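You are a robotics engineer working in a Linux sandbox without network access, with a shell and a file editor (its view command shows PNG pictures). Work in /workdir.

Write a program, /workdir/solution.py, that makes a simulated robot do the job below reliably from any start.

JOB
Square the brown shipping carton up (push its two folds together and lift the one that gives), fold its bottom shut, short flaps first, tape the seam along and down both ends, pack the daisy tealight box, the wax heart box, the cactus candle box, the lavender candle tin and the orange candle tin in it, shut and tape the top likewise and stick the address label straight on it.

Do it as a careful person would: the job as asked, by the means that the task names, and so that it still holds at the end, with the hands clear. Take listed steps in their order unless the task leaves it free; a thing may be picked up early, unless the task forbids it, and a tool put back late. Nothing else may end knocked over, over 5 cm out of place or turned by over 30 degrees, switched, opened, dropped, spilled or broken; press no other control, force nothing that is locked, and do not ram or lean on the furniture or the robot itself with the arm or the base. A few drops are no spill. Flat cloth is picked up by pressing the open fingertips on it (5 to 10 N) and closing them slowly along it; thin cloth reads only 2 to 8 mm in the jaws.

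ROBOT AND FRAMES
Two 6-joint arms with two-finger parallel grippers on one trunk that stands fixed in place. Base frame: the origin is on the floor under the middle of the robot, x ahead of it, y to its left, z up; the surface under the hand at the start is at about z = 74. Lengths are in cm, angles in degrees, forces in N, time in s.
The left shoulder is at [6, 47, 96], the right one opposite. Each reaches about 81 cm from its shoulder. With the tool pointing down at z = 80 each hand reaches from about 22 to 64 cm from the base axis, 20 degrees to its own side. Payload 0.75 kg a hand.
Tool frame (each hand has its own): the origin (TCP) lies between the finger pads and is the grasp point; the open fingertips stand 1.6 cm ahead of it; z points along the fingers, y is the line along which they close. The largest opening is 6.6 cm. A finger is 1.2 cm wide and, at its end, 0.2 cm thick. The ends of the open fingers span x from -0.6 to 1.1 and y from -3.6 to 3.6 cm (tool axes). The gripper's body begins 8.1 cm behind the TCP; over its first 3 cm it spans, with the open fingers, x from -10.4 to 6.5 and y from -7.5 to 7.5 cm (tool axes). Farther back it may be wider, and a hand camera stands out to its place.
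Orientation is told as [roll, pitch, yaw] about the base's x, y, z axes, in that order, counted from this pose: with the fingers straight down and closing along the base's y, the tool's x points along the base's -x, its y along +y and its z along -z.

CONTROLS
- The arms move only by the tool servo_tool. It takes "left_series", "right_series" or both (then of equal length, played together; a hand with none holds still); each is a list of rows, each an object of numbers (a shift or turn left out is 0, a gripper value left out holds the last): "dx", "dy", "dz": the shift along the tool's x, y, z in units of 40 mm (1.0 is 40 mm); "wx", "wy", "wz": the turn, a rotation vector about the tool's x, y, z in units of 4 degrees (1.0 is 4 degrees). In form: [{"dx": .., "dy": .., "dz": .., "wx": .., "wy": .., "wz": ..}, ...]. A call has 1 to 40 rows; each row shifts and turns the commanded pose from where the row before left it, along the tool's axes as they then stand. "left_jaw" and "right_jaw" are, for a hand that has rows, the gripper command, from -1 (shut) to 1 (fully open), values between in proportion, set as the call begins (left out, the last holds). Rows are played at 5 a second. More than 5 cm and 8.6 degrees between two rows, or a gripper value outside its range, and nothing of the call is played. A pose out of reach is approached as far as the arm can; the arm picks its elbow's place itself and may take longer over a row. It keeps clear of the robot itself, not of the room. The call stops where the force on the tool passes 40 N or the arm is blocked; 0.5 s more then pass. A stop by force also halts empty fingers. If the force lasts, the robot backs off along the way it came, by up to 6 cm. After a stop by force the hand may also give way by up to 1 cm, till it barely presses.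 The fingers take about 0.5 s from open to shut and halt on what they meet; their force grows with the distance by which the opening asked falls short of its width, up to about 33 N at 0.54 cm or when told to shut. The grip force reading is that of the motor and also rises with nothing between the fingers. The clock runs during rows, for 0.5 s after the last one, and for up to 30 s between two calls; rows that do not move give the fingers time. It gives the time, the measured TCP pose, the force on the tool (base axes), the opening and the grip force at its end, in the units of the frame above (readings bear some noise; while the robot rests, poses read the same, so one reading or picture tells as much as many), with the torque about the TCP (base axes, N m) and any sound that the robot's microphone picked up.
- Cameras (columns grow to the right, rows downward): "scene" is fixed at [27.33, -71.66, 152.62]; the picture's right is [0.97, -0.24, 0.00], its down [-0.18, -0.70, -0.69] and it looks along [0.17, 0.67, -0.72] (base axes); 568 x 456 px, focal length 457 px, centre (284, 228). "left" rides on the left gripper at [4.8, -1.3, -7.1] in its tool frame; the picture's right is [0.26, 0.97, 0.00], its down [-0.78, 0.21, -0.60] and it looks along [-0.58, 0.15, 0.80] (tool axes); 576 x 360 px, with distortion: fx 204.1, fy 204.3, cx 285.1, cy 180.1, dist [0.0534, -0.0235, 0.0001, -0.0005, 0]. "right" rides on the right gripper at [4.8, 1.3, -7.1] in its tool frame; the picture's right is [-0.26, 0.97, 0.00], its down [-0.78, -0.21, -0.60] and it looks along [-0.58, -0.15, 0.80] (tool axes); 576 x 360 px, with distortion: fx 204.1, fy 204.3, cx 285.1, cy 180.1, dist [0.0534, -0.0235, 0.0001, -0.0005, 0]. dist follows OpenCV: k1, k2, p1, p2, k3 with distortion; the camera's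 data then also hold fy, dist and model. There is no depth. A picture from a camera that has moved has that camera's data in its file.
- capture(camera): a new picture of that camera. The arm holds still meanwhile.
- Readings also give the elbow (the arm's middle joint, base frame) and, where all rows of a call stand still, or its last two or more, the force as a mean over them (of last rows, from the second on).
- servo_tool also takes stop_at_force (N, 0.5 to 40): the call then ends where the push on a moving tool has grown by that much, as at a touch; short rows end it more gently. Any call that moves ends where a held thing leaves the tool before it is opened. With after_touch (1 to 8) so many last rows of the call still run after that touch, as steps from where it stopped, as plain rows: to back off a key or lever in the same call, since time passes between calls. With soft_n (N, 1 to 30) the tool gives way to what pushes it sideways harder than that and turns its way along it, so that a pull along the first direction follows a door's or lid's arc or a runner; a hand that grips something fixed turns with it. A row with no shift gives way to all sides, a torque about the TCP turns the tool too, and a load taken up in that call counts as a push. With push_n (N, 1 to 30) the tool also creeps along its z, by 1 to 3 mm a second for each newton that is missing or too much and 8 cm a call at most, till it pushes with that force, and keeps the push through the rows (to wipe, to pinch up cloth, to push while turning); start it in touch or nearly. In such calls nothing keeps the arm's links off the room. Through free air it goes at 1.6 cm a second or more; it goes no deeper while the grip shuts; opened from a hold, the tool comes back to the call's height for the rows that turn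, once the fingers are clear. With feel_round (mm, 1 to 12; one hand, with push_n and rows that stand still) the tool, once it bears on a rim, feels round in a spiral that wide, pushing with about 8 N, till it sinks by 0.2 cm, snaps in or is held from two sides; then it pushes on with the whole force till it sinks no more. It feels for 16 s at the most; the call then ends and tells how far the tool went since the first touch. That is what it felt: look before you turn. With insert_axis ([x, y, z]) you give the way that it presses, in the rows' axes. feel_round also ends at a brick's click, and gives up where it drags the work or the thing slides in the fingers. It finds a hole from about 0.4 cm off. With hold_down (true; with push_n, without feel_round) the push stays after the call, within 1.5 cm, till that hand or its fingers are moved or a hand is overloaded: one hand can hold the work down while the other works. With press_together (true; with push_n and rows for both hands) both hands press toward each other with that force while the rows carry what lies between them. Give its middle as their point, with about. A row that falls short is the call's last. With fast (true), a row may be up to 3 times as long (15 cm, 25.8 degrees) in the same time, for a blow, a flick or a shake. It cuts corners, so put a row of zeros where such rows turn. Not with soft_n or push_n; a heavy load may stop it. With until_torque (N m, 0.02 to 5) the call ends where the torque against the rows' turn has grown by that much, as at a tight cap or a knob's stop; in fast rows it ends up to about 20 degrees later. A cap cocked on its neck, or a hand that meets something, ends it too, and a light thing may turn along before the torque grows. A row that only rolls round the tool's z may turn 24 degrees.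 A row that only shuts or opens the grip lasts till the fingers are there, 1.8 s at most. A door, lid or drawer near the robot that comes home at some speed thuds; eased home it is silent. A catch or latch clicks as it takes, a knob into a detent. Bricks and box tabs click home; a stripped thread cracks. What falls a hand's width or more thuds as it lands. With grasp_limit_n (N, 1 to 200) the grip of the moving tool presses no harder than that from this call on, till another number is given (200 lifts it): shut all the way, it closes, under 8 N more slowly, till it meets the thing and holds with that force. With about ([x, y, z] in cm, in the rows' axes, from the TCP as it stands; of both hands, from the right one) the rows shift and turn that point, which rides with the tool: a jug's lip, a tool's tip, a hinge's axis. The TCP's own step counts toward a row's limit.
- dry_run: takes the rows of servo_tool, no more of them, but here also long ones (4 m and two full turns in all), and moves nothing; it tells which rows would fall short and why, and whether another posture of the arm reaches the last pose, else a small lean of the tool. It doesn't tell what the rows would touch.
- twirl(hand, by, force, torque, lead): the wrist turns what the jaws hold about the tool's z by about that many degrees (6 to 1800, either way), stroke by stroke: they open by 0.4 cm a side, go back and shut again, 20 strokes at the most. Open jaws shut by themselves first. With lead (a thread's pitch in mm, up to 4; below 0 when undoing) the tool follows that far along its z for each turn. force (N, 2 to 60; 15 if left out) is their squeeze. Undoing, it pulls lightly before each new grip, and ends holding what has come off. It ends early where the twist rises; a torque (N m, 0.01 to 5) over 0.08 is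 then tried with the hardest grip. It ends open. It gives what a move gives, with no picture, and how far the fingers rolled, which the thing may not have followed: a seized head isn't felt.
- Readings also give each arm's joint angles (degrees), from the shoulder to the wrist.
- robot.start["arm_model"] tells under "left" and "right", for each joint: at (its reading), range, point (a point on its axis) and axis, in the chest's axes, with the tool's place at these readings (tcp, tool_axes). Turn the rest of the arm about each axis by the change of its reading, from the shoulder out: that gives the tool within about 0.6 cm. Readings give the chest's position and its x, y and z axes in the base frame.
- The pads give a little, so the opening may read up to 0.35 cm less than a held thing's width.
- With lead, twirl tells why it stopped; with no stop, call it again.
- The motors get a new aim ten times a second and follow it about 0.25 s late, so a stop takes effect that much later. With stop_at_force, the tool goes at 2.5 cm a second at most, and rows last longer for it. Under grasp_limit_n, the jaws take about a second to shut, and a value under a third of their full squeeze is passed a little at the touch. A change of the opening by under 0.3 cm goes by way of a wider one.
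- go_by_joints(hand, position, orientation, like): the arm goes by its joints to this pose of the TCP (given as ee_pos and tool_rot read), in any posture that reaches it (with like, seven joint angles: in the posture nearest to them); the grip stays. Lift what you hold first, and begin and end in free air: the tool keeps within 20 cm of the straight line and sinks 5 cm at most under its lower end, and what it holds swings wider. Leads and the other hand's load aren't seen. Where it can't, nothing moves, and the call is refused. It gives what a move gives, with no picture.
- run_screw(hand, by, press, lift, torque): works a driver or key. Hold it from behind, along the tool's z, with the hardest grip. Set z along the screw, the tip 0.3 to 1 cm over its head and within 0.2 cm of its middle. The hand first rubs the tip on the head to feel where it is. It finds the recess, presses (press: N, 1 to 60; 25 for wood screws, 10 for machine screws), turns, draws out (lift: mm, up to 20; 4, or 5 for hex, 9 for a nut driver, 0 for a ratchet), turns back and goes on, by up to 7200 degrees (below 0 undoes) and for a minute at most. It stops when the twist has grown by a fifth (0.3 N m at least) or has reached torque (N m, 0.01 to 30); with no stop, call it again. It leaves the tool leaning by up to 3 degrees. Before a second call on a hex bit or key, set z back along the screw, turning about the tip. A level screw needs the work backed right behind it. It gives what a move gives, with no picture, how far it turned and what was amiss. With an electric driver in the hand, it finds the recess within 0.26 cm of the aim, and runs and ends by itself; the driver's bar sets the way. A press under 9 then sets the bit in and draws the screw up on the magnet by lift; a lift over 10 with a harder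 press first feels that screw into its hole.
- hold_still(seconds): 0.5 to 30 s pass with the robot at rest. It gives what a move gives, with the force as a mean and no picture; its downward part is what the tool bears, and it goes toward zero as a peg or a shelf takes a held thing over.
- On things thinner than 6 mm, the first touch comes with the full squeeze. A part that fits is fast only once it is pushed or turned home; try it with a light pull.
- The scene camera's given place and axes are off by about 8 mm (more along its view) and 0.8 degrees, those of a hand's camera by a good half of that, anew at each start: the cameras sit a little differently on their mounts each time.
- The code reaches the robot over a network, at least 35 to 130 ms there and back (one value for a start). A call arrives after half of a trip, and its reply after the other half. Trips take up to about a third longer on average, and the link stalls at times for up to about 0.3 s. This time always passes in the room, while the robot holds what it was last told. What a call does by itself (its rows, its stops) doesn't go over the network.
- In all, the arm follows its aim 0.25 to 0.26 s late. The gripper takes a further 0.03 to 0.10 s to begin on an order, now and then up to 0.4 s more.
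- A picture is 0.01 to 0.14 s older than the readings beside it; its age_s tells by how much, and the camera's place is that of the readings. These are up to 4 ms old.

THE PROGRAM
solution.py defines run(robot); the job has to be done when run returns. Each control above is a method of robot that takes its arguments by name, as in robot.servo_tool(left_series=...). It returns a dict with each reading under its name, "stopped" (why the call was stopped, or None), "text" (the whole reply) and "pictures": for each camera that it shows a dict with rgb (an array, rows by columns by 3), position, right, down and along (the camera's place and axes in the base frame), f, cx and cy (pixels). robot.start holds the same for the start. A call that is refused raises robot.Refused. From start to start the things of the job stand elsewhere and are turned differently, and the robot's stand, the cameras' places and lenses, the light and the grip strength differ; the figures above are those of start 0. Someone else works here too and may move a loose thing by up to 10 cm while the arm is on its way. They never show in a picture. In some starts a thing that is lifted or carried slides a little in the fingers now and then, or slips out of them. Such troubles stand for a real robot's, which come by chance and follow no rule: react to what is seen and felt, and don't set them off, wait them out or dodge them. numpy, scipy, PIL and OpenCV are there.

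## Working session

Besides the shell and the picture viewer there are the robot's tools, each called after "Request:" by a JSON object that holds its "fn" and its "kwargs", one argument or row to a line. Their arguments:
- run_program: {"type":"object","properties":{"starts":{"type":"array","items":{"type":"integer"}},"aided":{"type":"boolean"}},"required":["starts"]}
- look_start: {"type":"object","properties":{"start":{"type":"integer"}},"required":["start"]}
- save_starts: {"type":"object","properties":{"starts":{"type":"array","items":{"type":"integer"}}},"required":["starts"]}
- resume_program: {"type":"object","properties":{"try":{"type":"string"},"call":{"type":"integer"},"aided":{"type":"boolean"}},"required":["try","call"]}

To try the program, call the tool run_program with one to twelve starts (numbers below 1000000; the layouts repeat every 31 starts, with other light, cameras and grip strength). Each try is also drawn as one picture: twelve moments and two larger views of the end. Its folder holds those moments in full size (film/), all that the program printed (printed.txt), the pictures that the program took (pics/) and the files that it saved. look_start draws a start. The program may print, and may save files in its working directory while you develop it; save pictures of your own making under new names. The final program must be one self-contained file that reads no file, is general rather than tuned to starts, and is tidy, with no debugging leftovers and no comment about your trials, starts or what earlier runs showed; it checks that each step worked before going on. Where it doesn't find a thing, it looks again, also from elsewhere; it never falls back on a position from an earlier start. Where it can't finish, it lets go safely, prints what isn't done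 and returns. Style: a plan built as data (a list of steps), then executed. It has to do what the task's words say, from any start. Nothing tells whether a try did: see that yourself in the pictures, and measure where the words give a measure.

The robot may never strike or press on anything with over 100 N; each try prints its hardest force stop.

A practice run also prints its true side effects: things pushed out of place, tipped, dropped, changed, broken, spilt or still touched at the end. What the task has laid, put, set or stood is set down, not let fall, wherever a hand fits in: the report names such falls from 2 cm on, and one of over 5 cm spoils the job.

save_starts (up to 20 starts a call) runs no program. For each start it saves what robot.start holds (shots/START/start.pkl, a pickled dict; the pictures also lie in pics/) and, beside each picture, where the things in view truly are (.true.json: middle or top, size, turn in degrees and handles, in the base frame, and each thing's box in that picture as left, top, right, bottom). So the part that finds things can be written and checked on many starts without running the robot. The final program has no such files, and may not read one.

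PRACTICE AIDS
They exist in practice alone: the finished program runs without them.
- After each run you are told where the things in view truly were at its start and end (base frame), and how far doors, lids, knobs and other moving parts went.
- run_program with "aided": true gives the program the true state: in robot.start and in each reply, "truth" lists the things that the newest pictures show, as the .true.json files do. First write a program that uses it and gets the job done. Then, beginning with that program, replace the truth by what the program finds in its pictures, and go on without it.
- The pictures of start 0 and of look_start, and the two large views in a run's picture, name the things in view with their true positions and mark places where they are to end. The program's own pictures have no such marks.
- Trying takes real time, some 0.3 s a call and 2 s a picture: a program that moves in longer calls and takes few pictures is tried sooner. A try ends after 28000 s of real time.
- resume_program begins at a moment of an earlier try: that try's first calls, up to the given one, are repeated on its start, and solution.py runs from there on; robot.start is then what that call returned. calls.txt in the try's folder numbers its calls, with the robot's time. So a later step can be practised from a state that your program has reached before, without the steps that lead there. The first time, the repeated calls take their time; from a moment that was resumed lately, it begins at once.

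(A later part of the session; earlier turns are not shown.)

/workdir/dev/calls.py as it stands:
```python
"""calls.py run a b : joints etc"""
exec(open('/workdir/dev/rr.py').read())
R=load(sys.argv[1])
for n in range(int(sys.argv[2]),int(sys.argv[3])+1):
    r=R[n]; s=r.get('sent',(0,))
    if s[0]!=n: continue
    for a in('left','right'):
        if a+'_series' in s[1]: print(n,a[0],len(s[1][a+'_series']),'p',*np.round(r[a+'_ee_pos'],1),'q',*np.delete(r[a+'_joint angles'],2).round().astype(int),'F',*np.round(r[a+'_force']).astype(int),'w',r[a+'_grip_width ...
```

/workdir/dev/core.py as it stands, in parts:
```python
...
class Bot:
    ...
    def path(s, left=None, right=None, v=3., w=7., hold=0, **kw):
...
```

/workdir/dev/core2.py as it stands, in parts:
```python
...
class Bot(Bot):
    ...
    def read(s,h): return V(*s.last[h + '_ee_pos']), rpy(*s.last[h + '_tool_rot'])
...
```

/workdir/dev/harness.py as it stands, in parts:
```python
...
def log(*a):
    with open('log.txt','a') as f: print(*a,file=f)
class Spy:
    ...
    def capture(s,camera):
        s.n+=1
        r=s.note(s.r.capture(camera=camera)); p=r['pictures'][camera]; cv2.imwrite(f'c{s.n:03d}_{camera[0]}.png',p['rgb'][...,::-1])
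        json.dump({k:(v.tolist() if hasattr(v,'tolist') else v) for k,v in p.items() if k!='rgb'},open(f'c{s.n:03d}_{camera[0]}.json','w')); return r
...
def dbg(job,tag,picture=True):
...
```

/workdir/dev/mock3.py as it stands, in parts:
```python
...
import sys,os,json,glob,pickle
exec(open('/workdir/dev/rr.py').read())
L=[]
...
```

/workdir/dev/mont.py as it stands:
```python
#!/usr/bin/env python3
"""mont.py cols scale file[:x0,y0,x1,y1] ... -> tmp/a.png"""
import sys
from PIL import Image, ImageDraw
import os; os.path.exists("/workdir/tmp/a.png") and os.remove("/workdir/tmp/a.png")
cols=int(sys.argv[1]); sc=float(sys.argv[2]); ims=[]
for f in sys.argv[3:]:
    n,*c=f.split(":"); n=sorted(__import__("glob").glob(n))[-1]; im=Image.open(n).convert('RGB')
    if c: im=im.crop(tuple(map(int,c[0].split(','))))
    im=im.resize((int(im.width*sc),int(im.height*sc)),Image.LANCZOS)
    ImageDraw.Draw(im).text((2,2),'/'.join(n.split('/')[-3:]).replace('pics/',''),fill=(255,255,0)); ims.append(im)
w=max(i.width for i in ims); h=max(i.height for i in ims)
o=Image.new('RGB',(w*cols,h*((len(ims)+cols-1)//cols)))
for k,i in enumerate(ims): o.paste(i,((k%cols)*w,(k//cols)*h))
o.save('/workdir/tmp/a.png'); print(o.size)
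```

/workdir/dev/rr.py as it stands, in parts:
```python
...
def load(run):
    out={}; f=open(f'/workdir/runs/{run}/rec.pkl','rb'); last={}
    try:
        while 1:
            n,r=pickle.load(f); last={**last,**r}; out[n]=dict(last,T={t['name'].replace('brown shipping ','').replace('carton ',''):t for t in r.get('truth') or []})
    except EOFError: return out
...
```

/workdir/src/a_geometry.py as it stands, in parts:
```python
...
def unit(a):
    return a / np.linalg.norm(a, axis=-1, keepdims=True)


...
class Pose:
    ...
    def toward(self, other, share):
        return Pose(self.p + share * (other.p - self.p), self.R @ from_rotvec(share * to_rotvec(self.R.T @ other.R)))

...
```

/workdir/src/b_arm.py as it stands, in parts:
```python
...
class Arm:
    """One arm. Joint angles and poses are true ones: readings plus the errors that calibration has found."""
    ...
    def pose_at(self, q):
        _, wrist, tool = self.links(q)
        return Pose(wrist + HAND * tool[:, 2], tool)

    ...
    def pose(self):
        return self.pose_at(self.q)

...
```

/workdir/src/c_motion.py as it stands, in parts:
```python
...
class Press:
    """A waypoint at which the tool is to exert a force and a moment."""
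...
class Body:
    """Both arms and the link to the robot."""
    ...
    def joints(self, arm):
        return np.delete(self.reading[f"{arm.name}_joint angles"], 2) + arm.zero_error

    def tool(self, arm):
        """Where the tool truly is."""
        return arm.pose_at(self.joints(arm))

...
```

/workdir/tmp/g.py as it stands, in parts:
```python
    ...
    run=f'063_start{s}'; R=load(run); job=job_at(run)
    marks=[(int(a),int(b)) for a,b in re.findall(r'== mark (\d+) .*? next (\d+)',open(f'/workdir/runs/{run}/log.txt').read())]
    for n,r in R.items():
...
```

```bash
cd /workdir && dev/tr; N=14 dev/lg "" 4 | grep -v "^ find"
```

```text
#### runs/067_start1
  [69 t=181.1 step 5:] #78 !!TROUBLE a move ended early: stopped in row 25 (right hand) stand_bottom_up/carry/together/stroke/play d=[2.7 4.3 0] dyaw=8 tilt 0 lW 83 rW 83 B:0,0,?,0 T:0,0,?,0
  [101 t=236.8 step 5:] #110 !!TROUBLE a move ended early: stopped in row 25 (right hand) stand_bottom_up/carry/together/stroke/play lW 82 rW 82 B:0,0,0,0 T:0,2,0,0
FAILED make room for the carton
wall 262 cpu 21
#### runs/067_start18
FINISHED
wall 193 cpu 13
#### runs/067_start2
  [71 t=178.9 step 5:] #98 !!TROUBLE the carton is not to be seen in the shape that it should have stand_bottom_up/bring_to/survey_carton d=[4.9 8.1 -13.3] dyaw=0 tilt 0 lW 71 rW 71 B:0,0,0,0 T:0,0,1,0
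  [71 t=178.9 step 5:] #114 !!TROUBLE the carton is not to be seen in the shape that it should have take_stock/survey_carton d=[4.9 8.1 -13.3] dyaw=0 tilt 0 lW 71 rW 71 B:0,0,0,0 T:0,0,1,0
  [114 t=246.9 step 3:] #130 !!TROUBLE the carton is not to be seen in the shape that it should have slide_flat_carton/survey_carton d=[4.9 8.1 -13.3] dyaw=0 tilt 0 lW 71 rW 71 B:0,0,0,0 T:0,0,1,0
  [114 t=246.9 step 3:] #146 !!TROUBLE the carton is not to be seen in the shape that it should have take_stock/survey_carton d=[4.9 8.1 -13.3] dyaw=0 tilt 0 lW 71 rW 71 B:0,0,0,0 T:0,0,1,0
  [146 t=285.1 step 3:] #162 !!TROUBLE the carton is not to be seen in the shape that it should have slide_flat_carton/survey_carton d=[4.9 8.1 -13.3] dyaw=0 tilt 0 lW 71 rW 71 B:0,0,0,0 T:0,0,1,0
  [146 t=285.1 step 3:] #178 !!TROUBLE the carton is not to be seen in the shape that it should have take_stock/survey_carton d=[4.9 8.1 -13.3] dyaw=0 tilt 0 lW 71 rW 71 B:0,0,0,0 T:0,0,1,0
FAILED make room for the carton
wall 322 cpu 30
#### runs/067_start23
  [80 t=190.6 step 5:] #107 !!TROUBLE the carton is not to be seen in the shape that it should have stand_bottom_up/bring_to/survey_carton lW 93 rW 93 B:0,0,?,0 T:0,2,1,1
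  [80 t=190.6 step 5:] #123 !!TROUBLE the carton is not to be seen in the shape that it should have take_stock/survey_carton lW 93 rW 93 B:0,0,?,0 T:0,2,1,1
  [123 t=259.9 step 3:] #139 !!TROUBLE the carton is not to be seen in the shape that it should have slide_flat_carton/survey_carton lW 93 rW 93 B:0,0,?,0 T:0,2,1,1
  [123 t=259.9 step 3:] #155 !!TROUBLE the carton is not to be seen in the shape that it should have take_stock/survey_carton lW 93 rW 93 B:0,0,?,0 T:0,2,1,1
  [155 t=297.9 step 3:] #171 !!TROUBLE the carton is not to be seen in the shape that it should have slide_flat_carton/survey_carton lW 93 rW 93 B:0,0,?,0 T:0,2,1,1
  [155 t=297.9 step 3:] #187 !!TROUBLE the carton is not to be seen in the shape that it should have take_stock/survey_carton lW 93 rW 93 B:0,0,?,0 T:0,2,1,1
FAILED make room for the carton
wall 328 cpu 31
#### runs/067_start1
 carry [40 -17] [0.7, 0.4, 1.5, 1.0, 0.4] 1.5
 carton 0 [41.4 -14.9] 116 8 [0 0 0 0] 0.05 0.94
#108 held d=[-0.9 -0.2 0] dyaw=2 tilt 0 lW 89 rW 89 B:0,0,0,0 T:0,0,?,0 lag [-0.2 -0.2 0.1] [0.1 0 0.1]
#110 !!TROUBLE a move ended early: stopped in row 25 (right hand) stand_bottom_up/carry/together/stroke/play lW 82 rW 82 B:0,0,0,0 T:0,2,0,0
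 carton 0 [39.4 -14.9] 120 7 [0 0 0 0] 0.04 0.97
FAILED make room for the carton
wall 262 cpu 21
#### runs/067_start18
#56 popped d=[0.6 -0.5 0] dyaw=2 tilt 0 lW 39 B:0,?,0,0 T:0,?,0,0 lag [-0.2 -0.1 0] [0.4 0.5 0.9]
#60 over d=[-2.4 -1 8] dyaw=-2 tilt 40 lW 135 B:0,0,0,0 T:0,?,0,0 lag [0.7 0.3 -0] [0.5 -0.5 0.4]
 carton 0 [39.8 -14] 97 -3 [0 0 0 0] 0.04 0.92
 state d=[0.5 -0.5 0] dyaw=1 tilt 0 lW 93 rW 93 B:0,0,?,0 T:?,0,?,0
== mark 67 t=166.4 cpu=9 next 5: stand the carton bottom up
 carry [40 -17] [1.1, 1.5, 1.0, 1.5, 0.4] 1.5
 carton 0 [39.7 -14] 97 -3 [0 0 0 0] 0.05 0.86
#74 held d=[0.8 -0.6 0] dyaw=1 tilt 0 lW 90 rW 90 B:0,0,?,0 T:0,0,?,0 lag [0.1 -0.1 -0.2] [0.3 0.1 0.2]
#76 down d=[0.1 -0.9 0.2] dyaw=0 tilt 90 lW 91 rW 91 B:0,0,?,0 T:0,0,?,0 lag [0.1 -0.1 -0.3] [0.1 0.1 0.1]
 carton 0 [40.2 -16.9] 128 -1 [0 1 1 -0] 0.04 0.96
 state d=[0.1 -0.7 0] dyaw=1 tilt 90 lW 91 rW 91 B:0,0,0,0 T:0,?,?,?
== mark 83 t=205.5 cpu=13 next 6: fold the bottom's short flaps
FINISHED
wall 193 cpu 13
#### runs/067_start2
 carton 0 [40.1 -18.5] 109 -5 [4 -1 3 1] 0.3 0.12
 carton 15 [39.3 -15.9] 101 7 [-0 3 3 8] 0.25 0.11
 carton 0 [40.8 -16.8] 118 -7 [-1 0 -5 2] 0.31 0.09
 carton 15 [36.1 -14.1] 133 7 [0 -1 2 -4] 0.19 0.18
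#162 !!TROUBLE the carton is not to be seen in the shape that it should have slide_flat_carton/survey_carton d=[4.9 8.1 -13.3] dyaw=0 tilt 0 lW 71 rW 71 B:0,0,0,0 T:0,0,1,0
 carton 0 [40.9 -16.8] 115 -3 [-1 -0 -3 3] 0.33 0.08
 carton 15 [36.4 -14] 132 4 [0 -0 2 -5] 0.19 0.17
 carton 0 [40.2 -18.5] 109 -6 [4 -1 3 2] 0.3 0.12
 carton 15 [39.7 -16.4] 102 5 [0 5 5 8] 0.16 0.14
 carton 0 [41 -16.7] 117 -4 [-3 -0 -3 2] 0.31 0.08
 carton 15 [36.2 -14.1] 133 6 [0 -0 3 -4] 0.16 0.17
#178 !!TROUBLE the carton is not to be seen in the shape that it should have take_stock/survey_carton d=[4.9 8.1 -13.3] dyaw=0 tilt 0 lW 71 rW 71 B:0,0,0,0 T:0,0,1,0
FAILED make room for the carton
wall 322 cpu 30
#### runs/067_start23
 carton 0 [42.8 -18.2] 116 -3 [0 0 -1 4] 0.12 0.25
 carton 15 [41.3 -18.6] 99 -15 [11 0 -0 -1] 0.24 0.15
 carton 0 [42.3 -18] 118 -4 [-0 0 -2 17] 0.12 0.21
 carton 15 [41.2 -19.1] 124 7 [-1 0 -1 6] 0.13 0.17
#171 !!TROUBLE the carton is not to be seen in the shape that it should have slide_flat_carton/survey_carton lW 93 rW 93 B:0,0,?,0 T:0,2,1,1
 carton 0 [42.9 -18.3] 115 -2 [0 -0 -4 -1] 0.08 0.23
 carton 15 [41 -19.2] 125 8 [-0 0 -0 7] 0.11 0.21
 carton 0 [42.9 -18.3] 115 -2 [0 0 -1 -2] 0.11 0.21
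 carton 15 [41.4 -18.7] 99 -14 [11 0 0 -0] 0.24 0.16
 carton 0 [42.3 -18.1] 118 -4 [0 0 -2 19] 0.12 0.21
 carton 15 [40.9 -19.2] 126 8 [-1 0 -2 3] 0.13 0.18
#187 !!TROUBLE the carton is not to be seen in the shape that it should have take_stock/survey_carton lW 93 rW 93 B:0,0,?,0 T:0,2,1,1
FAILED make room for the carton
wall 328 cpu 31
```

```bash
cd /workdir && for s in 1 2 23; do N=999 dev/lg 067_start$s 4 | grep -v "^ find" | head -14; done 2>&1 | head -60; ls runs/067_start2/*.png | tr '\n' ' ' | sed 's#runs/067_start2/##g' | cut -c1-900
```

```text
#### runs/067_start1
== mark 50 t=126.6 cpu=7 next 4: square the carton up
 ease 0.56
 carton 0 [47.1 -21.4] 109 88 [0 0 0 0] 0.05 0.97
#58 popped d=[0.5 0.3 0] dyaw=1 tilt 0 lW 39 B:0,?,0,0 T:0,?,0,0 lag [-0.5 0.2 -0.1] [0 0.7 0.7]
#62 over d=[-2.7 -0.2 7.8] dyaw=-1 tilt 41 lW 135 rW 135 B:0,0,0,0 T:0,?,?,0 lag [0.2 0.2 -0.4] [0.5 -0.6 0.5]
 carton 0 [45.5 -15] 108 -2 [0 0 0 0] 0.05 0.97
 state d=[-0.1 0.2 0] dyaw=0 tilt 0 lW 92 rW 92 B:0,0,0,0 T:0,0,?,0
== mark 69 t=181.1 cpu=9 next 5: stand the carton bottom up
 carry [40 -17] [0.5, 0.4, 1.4, 1.4, 0.4] 1.5
 carton 0 [45.5 -14.9] 108 -2 [0 0 0 0] 0.06 0.96
#76 held d=[0.3 0.3 0] dyaw=-1 tilt 0 lW 90 rW 90 B:0,0,?,0 T:0,0,?,0 lag [0.2 0 -0.3] [0.1 0.1 0]
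#78 !!TROUBLE a move ended early: stopped in row 25 (right hand) stand_bottom_up/carry/together/stroke/play d=[2.7 4.3 0] dyaw=8 tilt 0 lW 83 rW 83 B:0,0,?,0 T:0,0,?,0
 carton 0 [41.4 -14.9] 116 7 [0 0 0 0] 0.04 0.97
#### runs/067_start2
== mark 52 t=124.1 cpu=8 next 4: square the carton up
 ease 0.56
 carton 0 [41.5 -24.9] 114 88 [0 0 0 0] 0.06 0.96
#60 popped d=[1 0.2 0] dyaw=0 tilt 0 lW 37 rW 37 B:0,0,?,0 T:0,?,0,? lag [-0.1 0.5 -0.2] [-0.5 0.6 0.3]
#64 over d=[-2.4 0.2 7.9] dyaw=0 tilt 41 lW 135 rW 135 B:0,0,?,0 T:0,0,?,0 lag [0 0.1 -0.5] [0.3 -0.3 0.8]
 carton 0 [37.6 -16.4] 113 2 [0 0 0 0] 0.05 0.95
 state d=[0.1 -0 0] dyaw=0 tilt 0 lW 88 rW 88 B:0,0,0,0 T:0,0,?,0
== mark 71 t=178.9 cpu=9 next 5: stand the carton bottom up
 carry [40 -17] [1.1, 1.5, 1.3, 1.5, 0.4] 1.5
 carton 0 [37.7 -16.3] 113 3 [0 0 0 0] 0.07 0.97
#78 held d=[0.1 -0 0] dyaw=0 tilt 0 lW 89 rW 89 B:0,0,0,0 T:0,0,?,0 lag [0.1 -0.2 0.2] [-0.1 0.1 -0.3]
#80 down d=[4.7 8.6 -11.2] dyaw=3 tilt 8 lW 64 rW 64 B:0,0,0,? T:0,0,2,0 lag [0.3 -0.2 0.3] [-0.6 0.7 -0.2]
 carton 0 [39.9 -15.5] 128 -3 [-3 5 -7 4] 0.28 0.1
#### runs/067_start23
== mark 61 t=134.5 cpu=10 next 4: square the carton up
 ease 0.56
 carton 0 [35.9 -24.5] 106 88 [0 0 0 0] 0.04 0.94
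#69 popped d=[0.7 -0.2 0] dyaw=1 tilt 1 lW 38 B:0,?,1,0 T:0,?,0,0 lag [-0.2 0.3 0.1] [0.2 0.4 0.6]
#73 over d=[-2.4 -0.3 8.1] dyaw=0 tilt 42 lW 135 B:0,?,1,0 T:0,0,0,0 lag [0.1 0.2 0.3] [0.8 -0.7 0.6]
 carton 0 [34.6 -19.2] 105 -4 [0 0 0 0] 0.04 0.94
 state d=[0.4 -0.1 0] dyaw=0 tilt 0 lW 93 B:0,0,?,0 T:0,0,0,0
== mark 80 t=190.6 cpu=11 next 5: stand the carton bottom up
 carry [40 -17] [1.1, 1.5, 1.2, 1.5, 0.4] 1.5
 carton 0 [34.6 -19.2] 105 -3 [0 0 0 0] 0.05 0.96
#87 held lW 90 rW 90 B:0,0,1,0 T:0,0,?,0 lag [0.2 -0 -0.2] [0.4 -0.2 -0.1]
#89 down lW 108 rW 108 B:0,0,1,0 T:0,0,?,1 lag [0.3 0.2 -0.3] [0.1 1.4 3.2]
 carton 0 [42.7 -18.4] 116 -1 [-3 -0 -1 20] 0.1 0.23
c003_s.png c005_l.png c007_l.png c009_l.png c011_l.png c013_l.png c016_l.png c018_l.png c021_r.png c023_r.png c025_r.png c027_r.png c029_r.png c031_r.png c033_r.png c035_s.png c037_s.png c038_r.png c040_s.png c042_l.png c044_l.png c046_s.png c047_l.png c050_s.png c051_l.png c052_r.png c055_s.png c056_l.png c057_r.png c064_s.png c069_s.png c070_l.png c071_r.png c074_s.png c075_l.png c076_r.png c078_s.png c080_s.png c085_s.png c086_l.png c087_r.png c090_s.png c091_l.png c092_r.png c095_s.png c096_l.png c097_r.png c098_s.png c101_s.png c102_l.png c103_r.png c106_s.png c107_l.png c108_r.png c111_s.png c112_l.png c113_r.png c114_s.png c117_s.png c118_l.png c119_r.png c122_s.png c123_l.png c124_r.png c127_s.png c128_l.png c129_r.png c130_s.png c133_s.png c134_l.png c135_r.png c138_s.png c139_l.png c140_r.png c143_s.png c144_l.png c145_r.png c146_s.png c149_s.png c150_l.png c151_r.png c154_s.pn
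```

```bash
cd /workdir && python3 dev/mont.py 4 0.8 runs/067_start1/c076_s.png runs/067_start2/c078_s.png runs/067_start23/c087_s.png runs/067_start18/c074_s.png runs/067_start1/c078_s.png runs/067_start2/c080_s.png runs/067_start23/c089_s.png runs/067_start18/c076_s.png; python3 dev/calls.py 067_start1 75 77;  python3 dev/calls.py 067_start2 77 79; python3 dev/calls.py 067_start18 73 75
```

```text
(1816, 728)
75 l 8 p 42.9 -0.9 83.9 q 42 42 87 82 35 -21 F -9 14 4 w 0.19
75 r 8 p 48.6 -28.2 83.3 q 3 37 123 116 66 -59 F -4 -10 6 w 6.57
77 l 25 p 34.3 -5.5 93.1 q 53 28 95 86 26 -14 F -1 0 2 w 0.16
77 r 25 p 48.6 -27.2 93.6 q 13 46 51 31 112 71 F -6 -4 1 w 6.49
77 l 7 p 33.2 -2.8 83.8 q 52 35 100 94 28 -28 F -8 15 5 w 0.22
77 r 7 p 42.3 -29.4 82.6 q -4 48 118 94 89 -77 F 3 -7 -1 w 6.62
79 l 30 p 32.6 -5.3 88.7 q 54 31 96 82 26 -11 F 0 0 4 w 0.3
79 r 30 p 48.3 -27.3 87.9 q 7 50 65 48 103 48 F 5 -2 3 w 6.62
73 l 7 p 37.5 -0.4 82.8 q 45 38 95 81 35 -26 F -9 19 6 w 0.11
73 r 7 p 41.8 -26.9 82.5 q 1 51 102 78 94 -62 F 5 -10 -7 w 6.57
75 l 25 p 31.4 -5.8 87.4 q 55 33 95 78 28 -14 F -2 3 4 w 0.12
75 r 25 p 49.3 -27.1 87.3 q 6 56 59 54 108 54 F -4 -7 3 w 6.57
```

View /workdir/tmp/a.png

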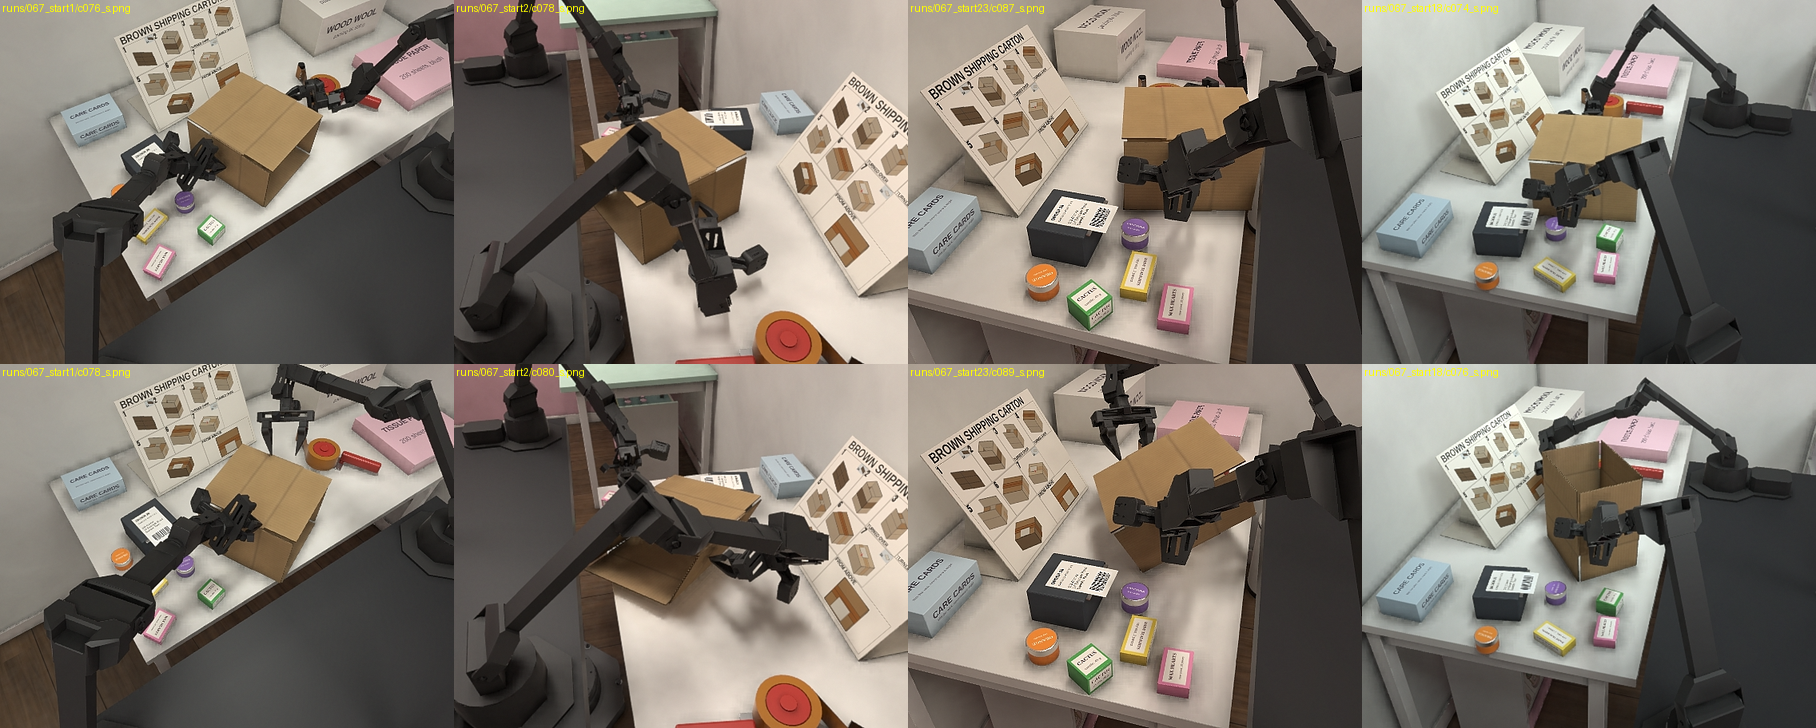

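```bash
cd /workdir && cat > dev/x1.py <<'E'
_tog=Body.together
def HOOK(job):
    def tog(self,*moments,**o):
        if o.get('speed')==7:
            for m in moments:
                _tog(self,m,**o); dbg(job,'key')
                t=self.robot.T['left wall'],self.robot.T['right wall']
                log('     tips',*(self.tool(a)(0.25,0,1.6).round(1) for a in self.arms),'walls',*(np.round(w['centre'],1) for w in t),'z',*(self.tool(a).R[:,2] for a in self.arms))
        else: _tog(self,*moments,**o)
    Body.together=tog
E
dev/b x1.py UNTIL=6 STOP_ON_TROUBLE=1 "RESUME='067_start2',71"
```

```text
(no output)
```

Request:
{"fn": "resume_program", "kwargs": {
  "try": "067_start2",
  "call": 71,
  "aided": true
}}

```text
start 2: the program ran to its end; ended at 234 s after 44 calls; force stops 0; side effects: none; picture: runs/068_start2/film.png
truly, at the start (base frame, cm): brown shipping carton middle [37.9, -17.0, 74.2], turned -66.0 degrees; daisy tealight box middle [39.5, 12.3, 75.2], turned -99.0 degrees; brown shipping carton inside top [33.9, -18.8, 82.8], turned -66.0 degrees; wax heart box middle [29.9, 15.2, 75.3], turned -34.0 degrees; cactus candle box middle [29.3, 6.4, 76.0], turned -87.0 degrees; lavender candle tin middle [47.9, 6.3, 75.9], turned -117.0 degrees; orange candle tin middle [47.6, 17.8, 75.9], turned -172.0 degrees; address label middle [59.6, 8.3, 81.5], turned -102.0 degrees; brown shipping carton left wall middle [36.5, -13.8, 74.9], turned to 2.0 degrees (shut 90.0, open 0.0); brown shipping carton left bottom flap middle [28.3, -17.5, 74.9], turned to 0.0 degrees (shut 90.0, open 0.0); brown shipping carton front bottom flap middle [29.4, -20.9, 74.2], turned to 0.0 degrees (shut 90.0, open 0.0); brown shipping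 carton back wall middle [44.9, -32.5, 75.2], turned to 178.0 degrees (shut 90.0, open 0.0); brown shipping carton back bottom flap middle [36.4, -36.3, 75.2], turned to 0.0 degrees (shut 90.0, open 0.0); brown shipping carton left top flap middle [44.7, -10.1, 74.9], turned to 0.0 degrees (shut 90.0, open 0.0); brown shipping carton front top flap middle [46.5, -13.1, 74.2], turned to 0.0 degrees (shut 90.0, open 0.0); brown shipping carton right wall middle [46.4, -35.7, 74.5], turned to 2.0 degrees (shut 90.0, open 0.0)
truly, at the end (base frame, cm): brown shipping carton middle [40.9, -5.0, 74.2], turned -77.0 degrees; daisy tealight box middle [39.5, 12.4, 75.2], turned -99.0 degrees; brown shipping carton inside top [36.5, -6.0, 82.8], turned -77.0 degrees; wax heart box middle [29.9, 15.2, 75.3], turned -34.0 degrees; cactus candle box middle [29.3, 7.4, 76.0], turned -77.0 degrees; lavender candle tin middle [49.4, 12.5, 75.9], turned -109.0 degrees; orange candle tin middle [47.6, 17.8, 75.9], turned -172.0 degrees; address label middle [59.6, 8.3, 81.5], turned -102.0 degrees; brown shipping carton back wall middle [43.4, -15.7, 87.5], turned to 130.2 degrees (shut 90.0, open 0.0); brown shipping carton back bottom flap middle [34.2, -17.8, 87.5], turned to 0.1 degrees (shut 90.0, open 0.0); brown shipping carton left bottom flap middle [30.6, -0.5, 81.0], turned to 0.0 degrees (shut 90.0, open 0.0); brown shipping carton back top flap middle [52.5, -13.6, 87.5], turned to 0.1 degrees (shut 90.0, open 0.0); brown shipping carton left wall middle [39.4, 1.5, 81.0], turned to 49.8 degrees (shut 90.0, open 0.0); brown shipping carton right bottom flap middle [36.1, -24.2, 80.7], turned to 0.0 degrees (shut 90.0, open 0.0); brown shipping carton right wall middle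 [44.8, -22.2, 80.7], turned to 49.8 degrees (shut 90.0, open 0.0); brown shipping carton left top flap middle [48.2, 3.4, 80.9], turned to 1.3 degrees (shut 90.0, open 0.0)
truly, parts that move: brown shipping carton left wall turns from 90 (shut) to 0 (open) degrees: 2 at the start, 2 to 135 on the way, 49.8 at the end; brown shipping carton left bottom flap turns from 90 (shut) to 0 (open) degrees: 0 at the start, 0 to 0 on the way, 0 at the end; brown shipping carton front bottom flap turns from 90 (shut) to 0 (open) degrees: 0 at the start, 0 to 1.2 on the way, 1.1 at the end; brown shipping carton back wall turns from 90 (shut) to 0 (open) degrees: 178 at the start, 45 to 178 on the way, 130.2 at the end; brown shipping carton back bottom flap turns from 90 (shut) to 0 (open) degrees: 0 at the start, 0 to 0.1 on the way, 0.1 at the end; brown shipping carton left top flap turns from 90 (shut) to 0 (open) degrees: 0 at the start, 0 to 1.4 on the way, 1.3 at the end; brown shipping carton front top flap turns from 90 (shut) to 0 (open) degrees: 0 at the start, 0 to 0.9 on the way, 0.9 at the end; brown shipping carton right wall turns from 90 (shut) to 0 (open) degrees: 2 at the start, 2 to 135 on the way, 49.8 at the end
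```

```bash
cd /workdir && dev/lg | head -30
```

```text
#### runs/068_start2
 carry [40 -17] [1.1, 1.5, 1.3, 1.5, 0.4] 1.5
 carton 0 [37.7 -16.3] 113 3 [0 0 0 0] 0.07 0.96
#78 held d=[0 0 0] dyaw=0 tilt 0 lW 89 rW 89 B:0,0,0,0 T:0,0,?,0 lag [0.1 -0.2 0.2] [-0.1 0.1 -0.2]
#80 key d=[0.7 -0.1 -8.1] dyaw=0 tilt 1 lW 89 rW 89 B:0,0,0,0 T:0,0,0,0 lag [-0.1 -0.1 0.4] [-0.1 0.1 0.1]
 tips [32.7 -4.8 92.2] [42.4 -27.9 92] walls [32.7 -4.9 92] [42.3 -27.3 92.2] z [0 -0.81 -0.58] [0.13 0.99 -0]
#82 key d=[0.3 1.4 -7.7] dyaw=2 tilt 12 lW 90 rW 90 B:0,0,0,0 T:0,0,0,0 lag [0.1 -0 0.6] [-0.1 0.1 0.2]
 tips [32.8 -5 92.4] [43.2 -27.8 92.1] walls [32.7 -5.2 92.4] [43.1 -27.2 92.2] z [0.01 -0.81 -0.58] [0.07 0.99 -0.11]
#84 key d=[-0.2 3 -7.1] dyaw=5 tilt 25 lW 90 rW 90 B:0,0,0,0 T:0,0,?,0 lag [0.2 -0 0.4] [-0.1 -0 0.2]
 tips [32.7 -5.3 92.2] [44 -27.8 92.1] walls [32.6 -5.6 92.4] [43.9 -27.1 92.2] z [0.02 -0.81 -0.58] [0 0.98 -0.22]
#86 key d=[-0.7 4.5 -6.3] dyaw=7 tilt 38 lW 90 rW 90 B:0,0,0,0 T:0,0,?,0 lag [0.2 0 0] [-0.2 0 0]
 tips [32.6 -5.5 91.9] [44.7 -27.6 91.9] walls [32.5 -5.9 92.2] [44.7 -26.9 91.9] z [0.01 -0.81 -0.58] [-0.09 0.95 -0.31]
#88 key d=[-1.6 6.2 -6.8] dyaw=18 tilt 44 lW 79 rW 79 B:0,0,0,0 T:0,0,?,0 lag [0.3 -0 0] [-0.2 0.1 0.1]
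 tips [32.6 -5.9 92.6] [45.5 -27.4 92.7] walls [29.7 -8.2 89.6] [45.6 -26.4 92.4] z [0.01 -0.81 -0.59] [-0.2 0.9 -0.39]
#90 key d=[2.2 -3.7 0] dyaw=1 tilt 0 lW 81 rW 81 B:0,0,1,0 T:0,0,1,0 lag [0.7 -0.1 0.5] [-0.7 0.8 0]
 tips [32.9 -6.4 93.1] [45.8 -26.5 92.6] walls [35.7 -2.7 82.8] [45.6 -25 82.7] z [0.02 -0.81 -0.58] [-0.34 0.83 -0.44]
#92 key d=[2.2 -3.7 0] dyaw=1 tilt 0 lW 81 rW 81 B:0,0,1,0 T:0,0,1,0 lag [0.7 -0.2 0.6] [-0.7 0.9 -0]
 tips [32.8 -6.8 92.3] [46.5 -26.2 91.7] walls [35.7 -2.7 82.8] [45.6 -25 82.7] z [0.02 -0.82 -0.58] [-0.45 0.75 -0.48]
#94 key d=[2.2 -3.8 0] dyaw=0 tilt 1 lW 75 rW 75 B:0,0,1,0 T:0,0,?,0 lag [0.9 -0.3 0.8] [-0.2 0.7 1.5]
 tips [32.8 -7.3 90.9] [47.7 -26.1 91.5] walls [36.3 -3.4 82.7] [46 -25.7 82.6] z [0.03 -0.82 -0.57] [-0.54 0.68 -0.49]
#96 key d=[9 -7.4 0] dyaw=-10 tilt 0 lW 47 rW 47 B:0,0,1,0 T:?,0,?,0 lag [0.7 -0 0.5] [-0.6 0.7 0.2]
 tips [32.7 -7.1 88.1] [47.4 -26.1 87.7] walls [39.5 1.1 80.7] [44.9 -22.5 80.4] z [0.03 -0.81 -0.58] [-0.56 0.66 -0.5]
#97 down d=[8.8 0.4 -13.3] dyaw=-26 tilt 0 lW 46 rW 46 B:0,0,1,0 T:?,0,?,0 lag [0.7 -0 0.5] [-0.6 0.7 0.2]
 carton 0 [41.9 -16.4] 125 -10 [1 2 3 1] 0.27 0.16
 carton 15 [40.5 -14.1] 113 9 [-0 2 2 -3] 0.3 0.19
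 carton 0 [40.5 -15.9] 124 3 [-1 0 -4 2] 0.29 0.12
 carton 15 [37.9 -11.6] 104 1 [-1 -2 4 5] 0.21 0.29
 carton 0 [41.4 -15.5] 122 -11 [4 -0 5 4] 0.39 0.15
 carton 15 [39.7 -11.8] 108 6 [0 6 1 3] 0.25 0.19
#115 !!TROUBLE the carton is not to be seen in the shape that it should have stand_bottom_up/bring_to/survey_carton d=[8.8 0.4 -13.3] dyaw=-26 tilt 0 lW 50 rW 50 B:0,0,?,0 T:1,?,?,0
```

```bash
cd /workdir && python3 dev/mont.py 4 0.85 runs/068_start2/c084_s.png runs/068_start2/c086_s.png runs/068_start2/c088_s.png runs/068_start2/c090_s.png; python3 dev/calls.py 068_start2 79 89
```

```text
(1928, 387)
79 l 7 p 33.1 -2.9 93.1 q 52 24 98 73 30 -3 F -4 7 -6 w 0.23
79 r 7 p 42.4 -29.4 92.0 q -4 31 122 93 89 -66 F 11 -7 -8 w 6.58
81 l 3 p 33.2 -3.1 93.3 q 52 24 98 73 29 -3 F -5 10 -2 w 0.23
81 r 3 p 43.2 -29.3 92.1 q -3 29 118 87 85 -48 F 0 -7 -8 w 6.58
83 l 3 p 33.1 -3.5 93.2 q 53 24 98 72 29 -2 F -9 15 1 w 0.23
83 r 3 p 44.2 -29.2 92.3 q -3 28 113 80 82 -31 F 2 -6 -7 w 6.58
85 l 3 p 33.0 -3.7 92.8 q 53 25 97 73 28 -2 F -10 16 1 w 0.23
85 r 3 p 45.0 -29.0 92.2 q -1 29 106 72 82 -12 F -6 -6 2 w 6.58
87 l 3 p 33.0 -4.2 93.6 q 53 25 96 69 29 2 F -1 2 -6 w 0.27
87 r 3 p 45.9 -28.7 93.0 q 0 30 97 64 86 6 F -8 -6 3 w 6.58
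89 l 3 p 33.2 -4.6 94.0 q 54 25 95 69 28 2 F -8 11 2 w 0.31
89 r 3 p 46.4 -27.8 93.0 q 3 34 87 58 91 22 F -12 0 2 w 6.58
```

View /workdir/tmp/a.png

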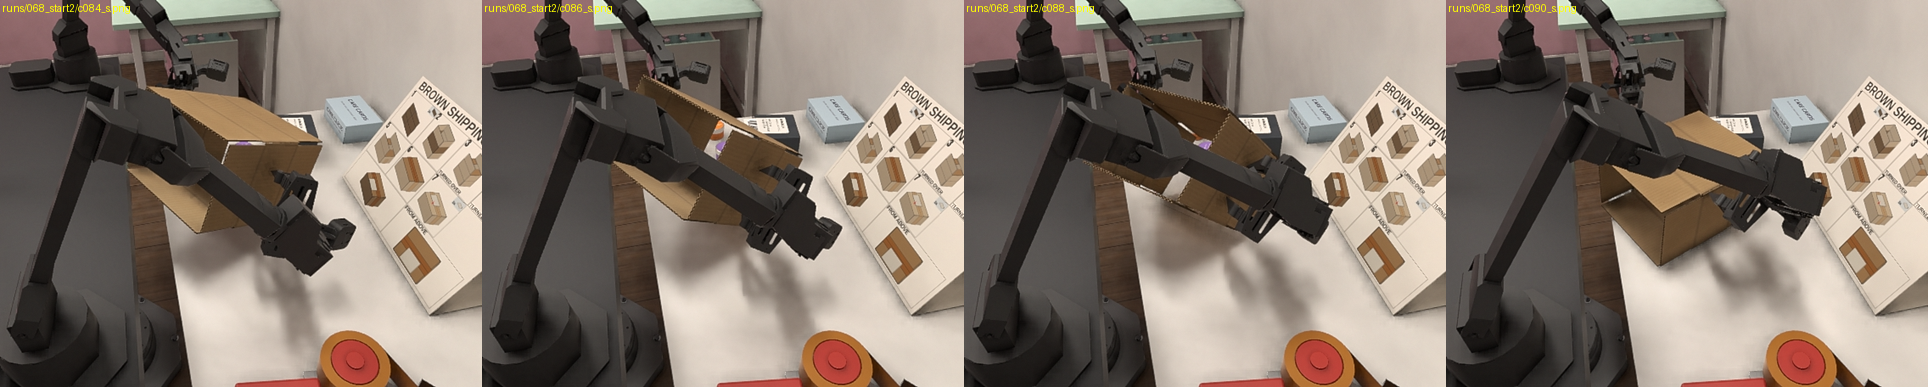

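```bash
cd /workdir && cat > dev/x1.py <<'E'
_tog=Body.together
def HOOK(job):
    def tog(self,*moments,**o):
        if o.get('speed')==7:
            last=None
            for m in moments:
              for s in ((.25,.5,.75,1) if last else (1,)):
                mm={a:Press(last[a].pose.toward(m[a].pose,s),last[a].force*(1-s)+s*m[a].force) for a in m} if last else m
                _tog(self,mm,**o); self.robot.capture(camera='scene')
                t=self.robot.T['left wall'],self.robot.T['right wall']
                d=[(w['centre']-self.tool(a)(0.25,0,1.6)).round(1) for a,w in zip(self.arms,t)]
                log(self.reading['clock'],self.robot.T['carton']['tilt'],round(t[0]['now']),*d,np.round(self.reading['left_force']),np.round(self.reading['right_force']),self.reading['left_grip_width'])
                if abs(d[0]).max()>3: raise KeyboardInterrupt
              last=m
        else: _tog(self,*moments,**o)
    Body.together=tog
E
dev/b x1.py UNTIL=6 STOP_ON_TROUBLE=1 "RESUME='067_start2',71"; grep -n "" runs/068_start2/calls.txt | sed -n '78,90p' | cut -c1-60
```

```text
78:78 193.6 s capture
79:79 195.7 s servo_tool
80:80 195.7 s capture
81:81 196.9 s servo_tool
82:82 197.0 s capture
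83:83 198.2 s servo_tool
84:84 198.3 s capture
85:85 199.5 s servo_tool
86:86 199.6 s capture
87:87 200.9 s servo_tool
88:88 201.0 s capture
89:89 202.2 s servo_tool
90:90 202.3 s capture
```

Request:
{"fn": "resume_program", "kwargs": {
  "try": "067_start2",
  "call": 71,
  "aided": true
}}

```text
start 2: the program ran to its end; ended at 210 s after 41 calls; force stops 0; side effects: parcel right is still touched; picture: runs/069_start2/film.png
truly, at the start (base frame, cm): brown shipping carton middle [37.9, -17.0, 74.2], turned -66.0 degrees; daisy tealight box middle [39.5, 12.3, 75.2], turned -99.0 degrees; brown shipping carton inside top [33.9, -18.8, 82.8], turned -66.0 degrees; wax heart box middle [29.9, 15.2, 75.3], turned -34.0 degrees; cactus candle box middle [29.3, 6.4, 76.0], turned -87.0 degrees; lavender candle tin middle [47.9, 6.3, 75.9], turned -117.0 degrees; orange candle tin middle [47.6, 17.8, 75.9], turned -172.0 degrees; address label middle [59.6, 8.3, 81.5], turned -102.0 degrees; brown shipping carton left wall middle [36.5, -13.8, 74.9], turned to 2.0 degrees (shut 90.0, open 0.0); brown shipping carton left bottom flap middle [28.3, -17.5, 74.9], turned to 0.0 degrees (shut 90.0, open 0.0); brown shipping carton front bottom flap middle [29.4, -20.9, 74.2], turned to 0.0 degrees (shut 90.0, open 0.0); brown shipping carton back wall middle [44.9, -32.5, 75.2], turned to 178.0 degrees (shut 90.0, open 0.0); brown shipping carton back bottom flap middle [36.4, -36.3, 75.2], turned to 0.0 degrees (shut 90.0, open 0.0); brown shipping carton left top flap middle [44.7, -10.1, 74.9], turned to 0.0 degrees (shut 90.0, open 0.0); brown shipping carton front top flap middle [46.5, -13.1, 74.2], turned to 0.0 degrees (shut 90.0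, open 0.0); brown shipping carton right wall middle [46.4, -35.7, 74.5], turned to 2.0 degrees (shut 90.0, open 0.0)
truly, at the end (base frame, cm): brown shipping carton middle [32.7, -19.4, 84.2], turned -50.0 degrees; daisy tealight box middle [39.5, 12.3, 75.2], turned -99.0 degrees; cactus candle box middle [29.5, 6.3, 76.0], turned -87.0 degrees; lavender candle tin middle [47.9, 6.3, 75.9], turned -117.0 degrees; orange candle tin middle [47.6, 17.8, 75.9], turned -172.0 degrees; address label middle [59.6, 8.3, 81.5], turned -102.0 degrees; brown shipping carton right wall middle [45.5, -26.1, 92.2], turned to 76.1 degrees (shut 90.0, open 0.0); brown shipping carton left wall middle [29.9, -7.6, 89.4], turned to 76.1 degrees (shut 90.0, open 0.0); brown shipping carton right bottom flap middle [39.8, -30.0, 98.1], turned to -0.0 degrees (shut 90.0, open 0.0); brown shipping carton right top flap middle [51.1, -22.3, 86.4], turned to -0.0 degrees (shut 90.0, open 0.0); brown shipping carton left top flap middle [35.6, -3.7, 83.5], turned to 0.0 degrees (shut 90.0, open 0.0); brown shipping carton left bottom flap middle [24.3, -11.4, 95.2], turned to 0.0 degrees (shut 90.0, open 0.0); brown shipping carton back wall middle [42.7, -14.2, 97.4], turned to 103.9 degrees (shut 90.0, open 0.0); brown shipping carton back top flap middle [48.6, -10.2, 91.3], turned to 0.0 degrees (shut 90.0, open 0.0); brown shipping carton back bottom flap middle [36.9, -18.2, 103.5], turned to 0.0 degrees (shut 90.0, open 0.0); brown shipping carton front bottom flap middle [26.8, -23.4, 90.3], turned to 0.2 degrees (shut 90.0, open 0.0)
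truly, parts that move: brown shipping carton left wall turns from 90 (shut) to 0 (open) degrees: 2 at the start, 2 to 91.8 on the way, 76.1 at the end; brown shipping carton left bottom flap turns from 90 (shut) to 0 (open) degrees: 0 at the start, 0 to 0 on the way, 0 at the end; brown shipping carton front bottom flap turns from 90 (shut) to 0 (open) degrees: 0 at the start, 0 to 0.3 on the way, 0.2 at the end; brown shipping carton back wall turns from 90 (shut) to 0 (open) degrees: 178 at the start, 88.2 to 178 on the way, 103.9 at the end; brown shipping carton back bottom flap turns from 90 (shut) to 0 (open) degrees: 0 at the start, 0 to 0 on the way, 0 at the end; brown shipping carton left top flap turns from 90 (shut) to 0 (open) degrees: 0 at the start, 0 to 0 on the way, 0 at the end; brown shipping carton front top flap turns from 90 (shut) to 0 (open) degrees: 0 at the start, 0 to 0.4 on the way, 0.4 at the end; brown shipping carton right wall turns from 90 (shut) to 0 (open) degrees: 2 at the start, 2 to 91.8 on the way, 76.1 at the end
```

```bash
cd /workdir && dev/lg | head -44
```

```text
#### runs/069_start2
 carry [40 -17] [1.1, 1.5, 1.3, 1.5, 0.4] 1.5
 carton 0 [37.7 -16.3] 113 3 [0 0 0 0] 0.07 0.96
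#78 held d=[0 0 0] dyaw=0 tilt 0 lW 89 rW 89 B:0,0,0,0 T:0,0,?,0 lag [0.1 -0.2 0.3] [-0 0.1 -0.2]
195.6 0 90 [0 -0.1 -0.3] [-0.2 0.7 0.1] [-3 6 -7] [11 -8 -8] 0.21
196.5 3 90 [0 -0.1 -0.1] [-0.1 0.7 0.1] [-2 6 -5] [1 -7 -8] 0.24
197.4 6 91 [-0 -0.2 -0.2] [-0.1 0.6 0] [-2 8 -3] [0 -7 -7] 0.24
198.3 9 91 [-0.1 -0.2 -0.1] [-0.1 0.7 0] [-6 10 -3] [1 -7 -8] 0.24
199.4 12 92 [-0 -0.2 -0] [-0.1 0.7 0.1] [-7 12 -2] [1 -6 -7] 0.24
200.3 16 91 [-0.1 -0.3 -0.1] [-0.1 0.6 0.1] [-6 12 0] [2 -7 -8] 0.24
201.1 19 92 [-0.1 -0.2 0] [-0.1 0.6 0.1] [-8 15 1] [1 -7 -7] 0.24
202.0 22 92 [-0.2 -0.3 -0] [-0.1 0.6 0] [-10 16 1] [2 -8 -7] 0.24
203.0 25 91 [-0.2 -0.3 0.1] [-0.1 0.6 0] [-10 17 0] [2 -8 -7] 0.23
203.9 28 90 [-0.2 -0.3 0.2] [-0.1 0.7 0] [-8 15 3] [4 -8 -7] 0.24
204.8 31 90 [-0.1 -0.3 0.1] [-0.1 0.7 0] [-6 13 2] [-0 -8 -3] 0.24
205.7 35 90 [-0.1 -0.3 0.3] [-0 0.6 0.1] [-9 15 1] [-5 -6 2] 0.24
206.6 38 91 [-0.2 -0.4 0.2] [-0.1 0.7 -0.1] [-11 17 2] [-6 -6 2] 0.24
207.5 42 91 [-0.1 -0.4 0.3] [-0.1 0.7 -0] [-10 15 -1] [-6 -6 2] 0.24
208.4 45 91 [-0.1 -0.3 0.4] [-0.1 0.7 -0] [-6 10 -2] [-7 -6 1] 0.23
209.3 48 91 [-0.2 -0.4 0.5] [-0.1 0.7 -0] [-6 10 -4] [-7 -6 1] 0.24
210.2 44 78 [-2.6 -1.9 -3.2] [0.1 1 -0.3] [-2 3 -5] [-7 -4 2] 0.27
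wall 44 cpu 5
```

```bash
cd /workdir && cat > tmp/q.py <<'E'
exec(open('/workdir/dev/rr.py').read())
import re
for d in sorted(glob.glob('/workdir/runs/0[56]*')):
    run=d.split('/')[-1]
    if not os.path.exists(d+'/log.txt'): continue
    L=open(d+'/log.txt').read(); ev=re.findall(r'#(\d+) (held|down|!!TROUBLE)(.*)',L)
    if not any(e[1]=='held' for e in ev): continue
    R=load(run)
    for e,f in zip(ev,ev[1:]):
        if e[1]!='held': continue
        o=[]
        for n in (int(e[0]),int(f[0])):
            r=R[n]; P=[Arm(s).pose_at(np.delete(r[s+'_joint angles'],2)) for s in('left','right')]
            nrm=unit(P[1](0.25,0,1.6)-P[0](0.25,0,1.6)); o.append((nrm@P[0].R).round(2)); o.append(round(P[1].R[2,1],1))
        if abs(o[1]-o[3])>.3 or f[1]!='down': print(run,e[0],*o,f[1],re.sub(r' +',' ',f[2])[:48])
E
python3 tmp/q.py
```

```text
052_start22 76 [-0.03 -0.64  0.77] 0.9 [-0.66 -0.45  0.6 ] 0.3 down  d=[-0.3 -0.1 0.2] dyaw=0 tilt 90 lW 90 rW 90 B:
058_start0 178 [-0.16 -0.7   0.7 ] 0.4 [-0.17 -0.66  0.73] -0.3 down  d=[-0.1 -1.4 -0.2] dyaw=0 tilt 90 lW 90 rW 90 B
063_start18 104 [-0.22 -0.63  0.74] 0.9 [-0.7  -0.45  0.56] 0.3 down  d=[ 0.2 -0.8 0. ] dyaw=-2 tilt 90 lW 93 rW 93 B
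063_start21 133 [-0.05 -0.55  0.83] 0.9 [-0.52 -0.51  0.69] 0.4 down  d=[-0.2 0.4 0.2] dyaw=0 tilt 90 lW 90 rW 90 B:0
063_start21 311 [-0.75 -0.27  0.6 ] -0.4 [-0.47 -0.55  0.69] 0.4 down  d=[-0. 0.1 -0. ] dyaw=0 tilt 90 lW 90 rW 90 B:9
063_start22 90 [-0.01 -0.63  0.78] 0.9 [-0.63 -0.46  0.63] 0.3 down  d=[-0.5 -0.3 0. ] dyaw=1 tilt 90 lW 89 rW 89 B:
063_start22 265 [-0.82 -0.17  0.54] 0.3 [-0.57 -0.49  0.66] -0.3 down  d=[-0.1 -0.7 -0.3] dyaw=0 tilt 71 lW 89 rW 89 B
063_start29 196 [-0.84 -0.25  0.49] -0.3 [-0.61 -0.52  0.6 ] 0.3 down  d=[-0. 0.5 -0. ] dyaw=1 tilt 90 lW 91 rW 91 B:9
065_start5 148 [-0.22 -0.56  0.8 ] 1.0 [-0.6  -0.46  0.65] 0.0 down  d=[-0.5 -0.3 0. ] dyaw=-2 tilt 90 lW 92 rW 92 B
065_start9 135 [-0.24 -0.55  0.8 ] 1.0 [-0.55 -0.44  0.71] -0.1 down  d=[-0.3 0.6 0. ] dyaw=-1 tilt 90 lW 91 rW 91 B:
067_start1 76 [-0.2  -0.56  0.8 ] 0.9 [-0.49 -0.45  0.75] -0.2 !!TROUBLE  a move ended early: stopped in row 25 (right ha
067_start1 108 [-0.37  0.64  0.67] 0.9 [-0.2   0.58  0.79] -0.3 !!TROUBLE  a move ended early: stopped in row 25 (right ha
067_start18 74 [-0.23 -0.62  0.75] 1.0 [-0.71 -0.42  0.56] -0.0 down  d=[ 0.1 -0.9 0.2] dyaw=-0 tilt 90 lW 91 rW 91 B
067_start2 78 [-0.34 -0.57  0.75] 1.0 [-0.57 -0.48  0.67] 0.0 down  d=[ 4.7 8.6 -11.2] dyaw=3 tilt 8 lW 64 rW 64 B:
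067_start23 87 [-0.23 -0.6   0.77] 1.0 [-0.6  -0.62  0.51] 0.1 down  lW 108 rW 108 B:0,-0,1,0 T:0,0,?,1 lag [ 0.3 0.
068_start2 78 [-0.33 -0.56  0.76] 1.0 [-0.54 -0.48  0.69] 0.0 down  d=[ 8.8 0.4 -13.3] dyaw=-26 tilt 0 lW 46 rW 46 
```

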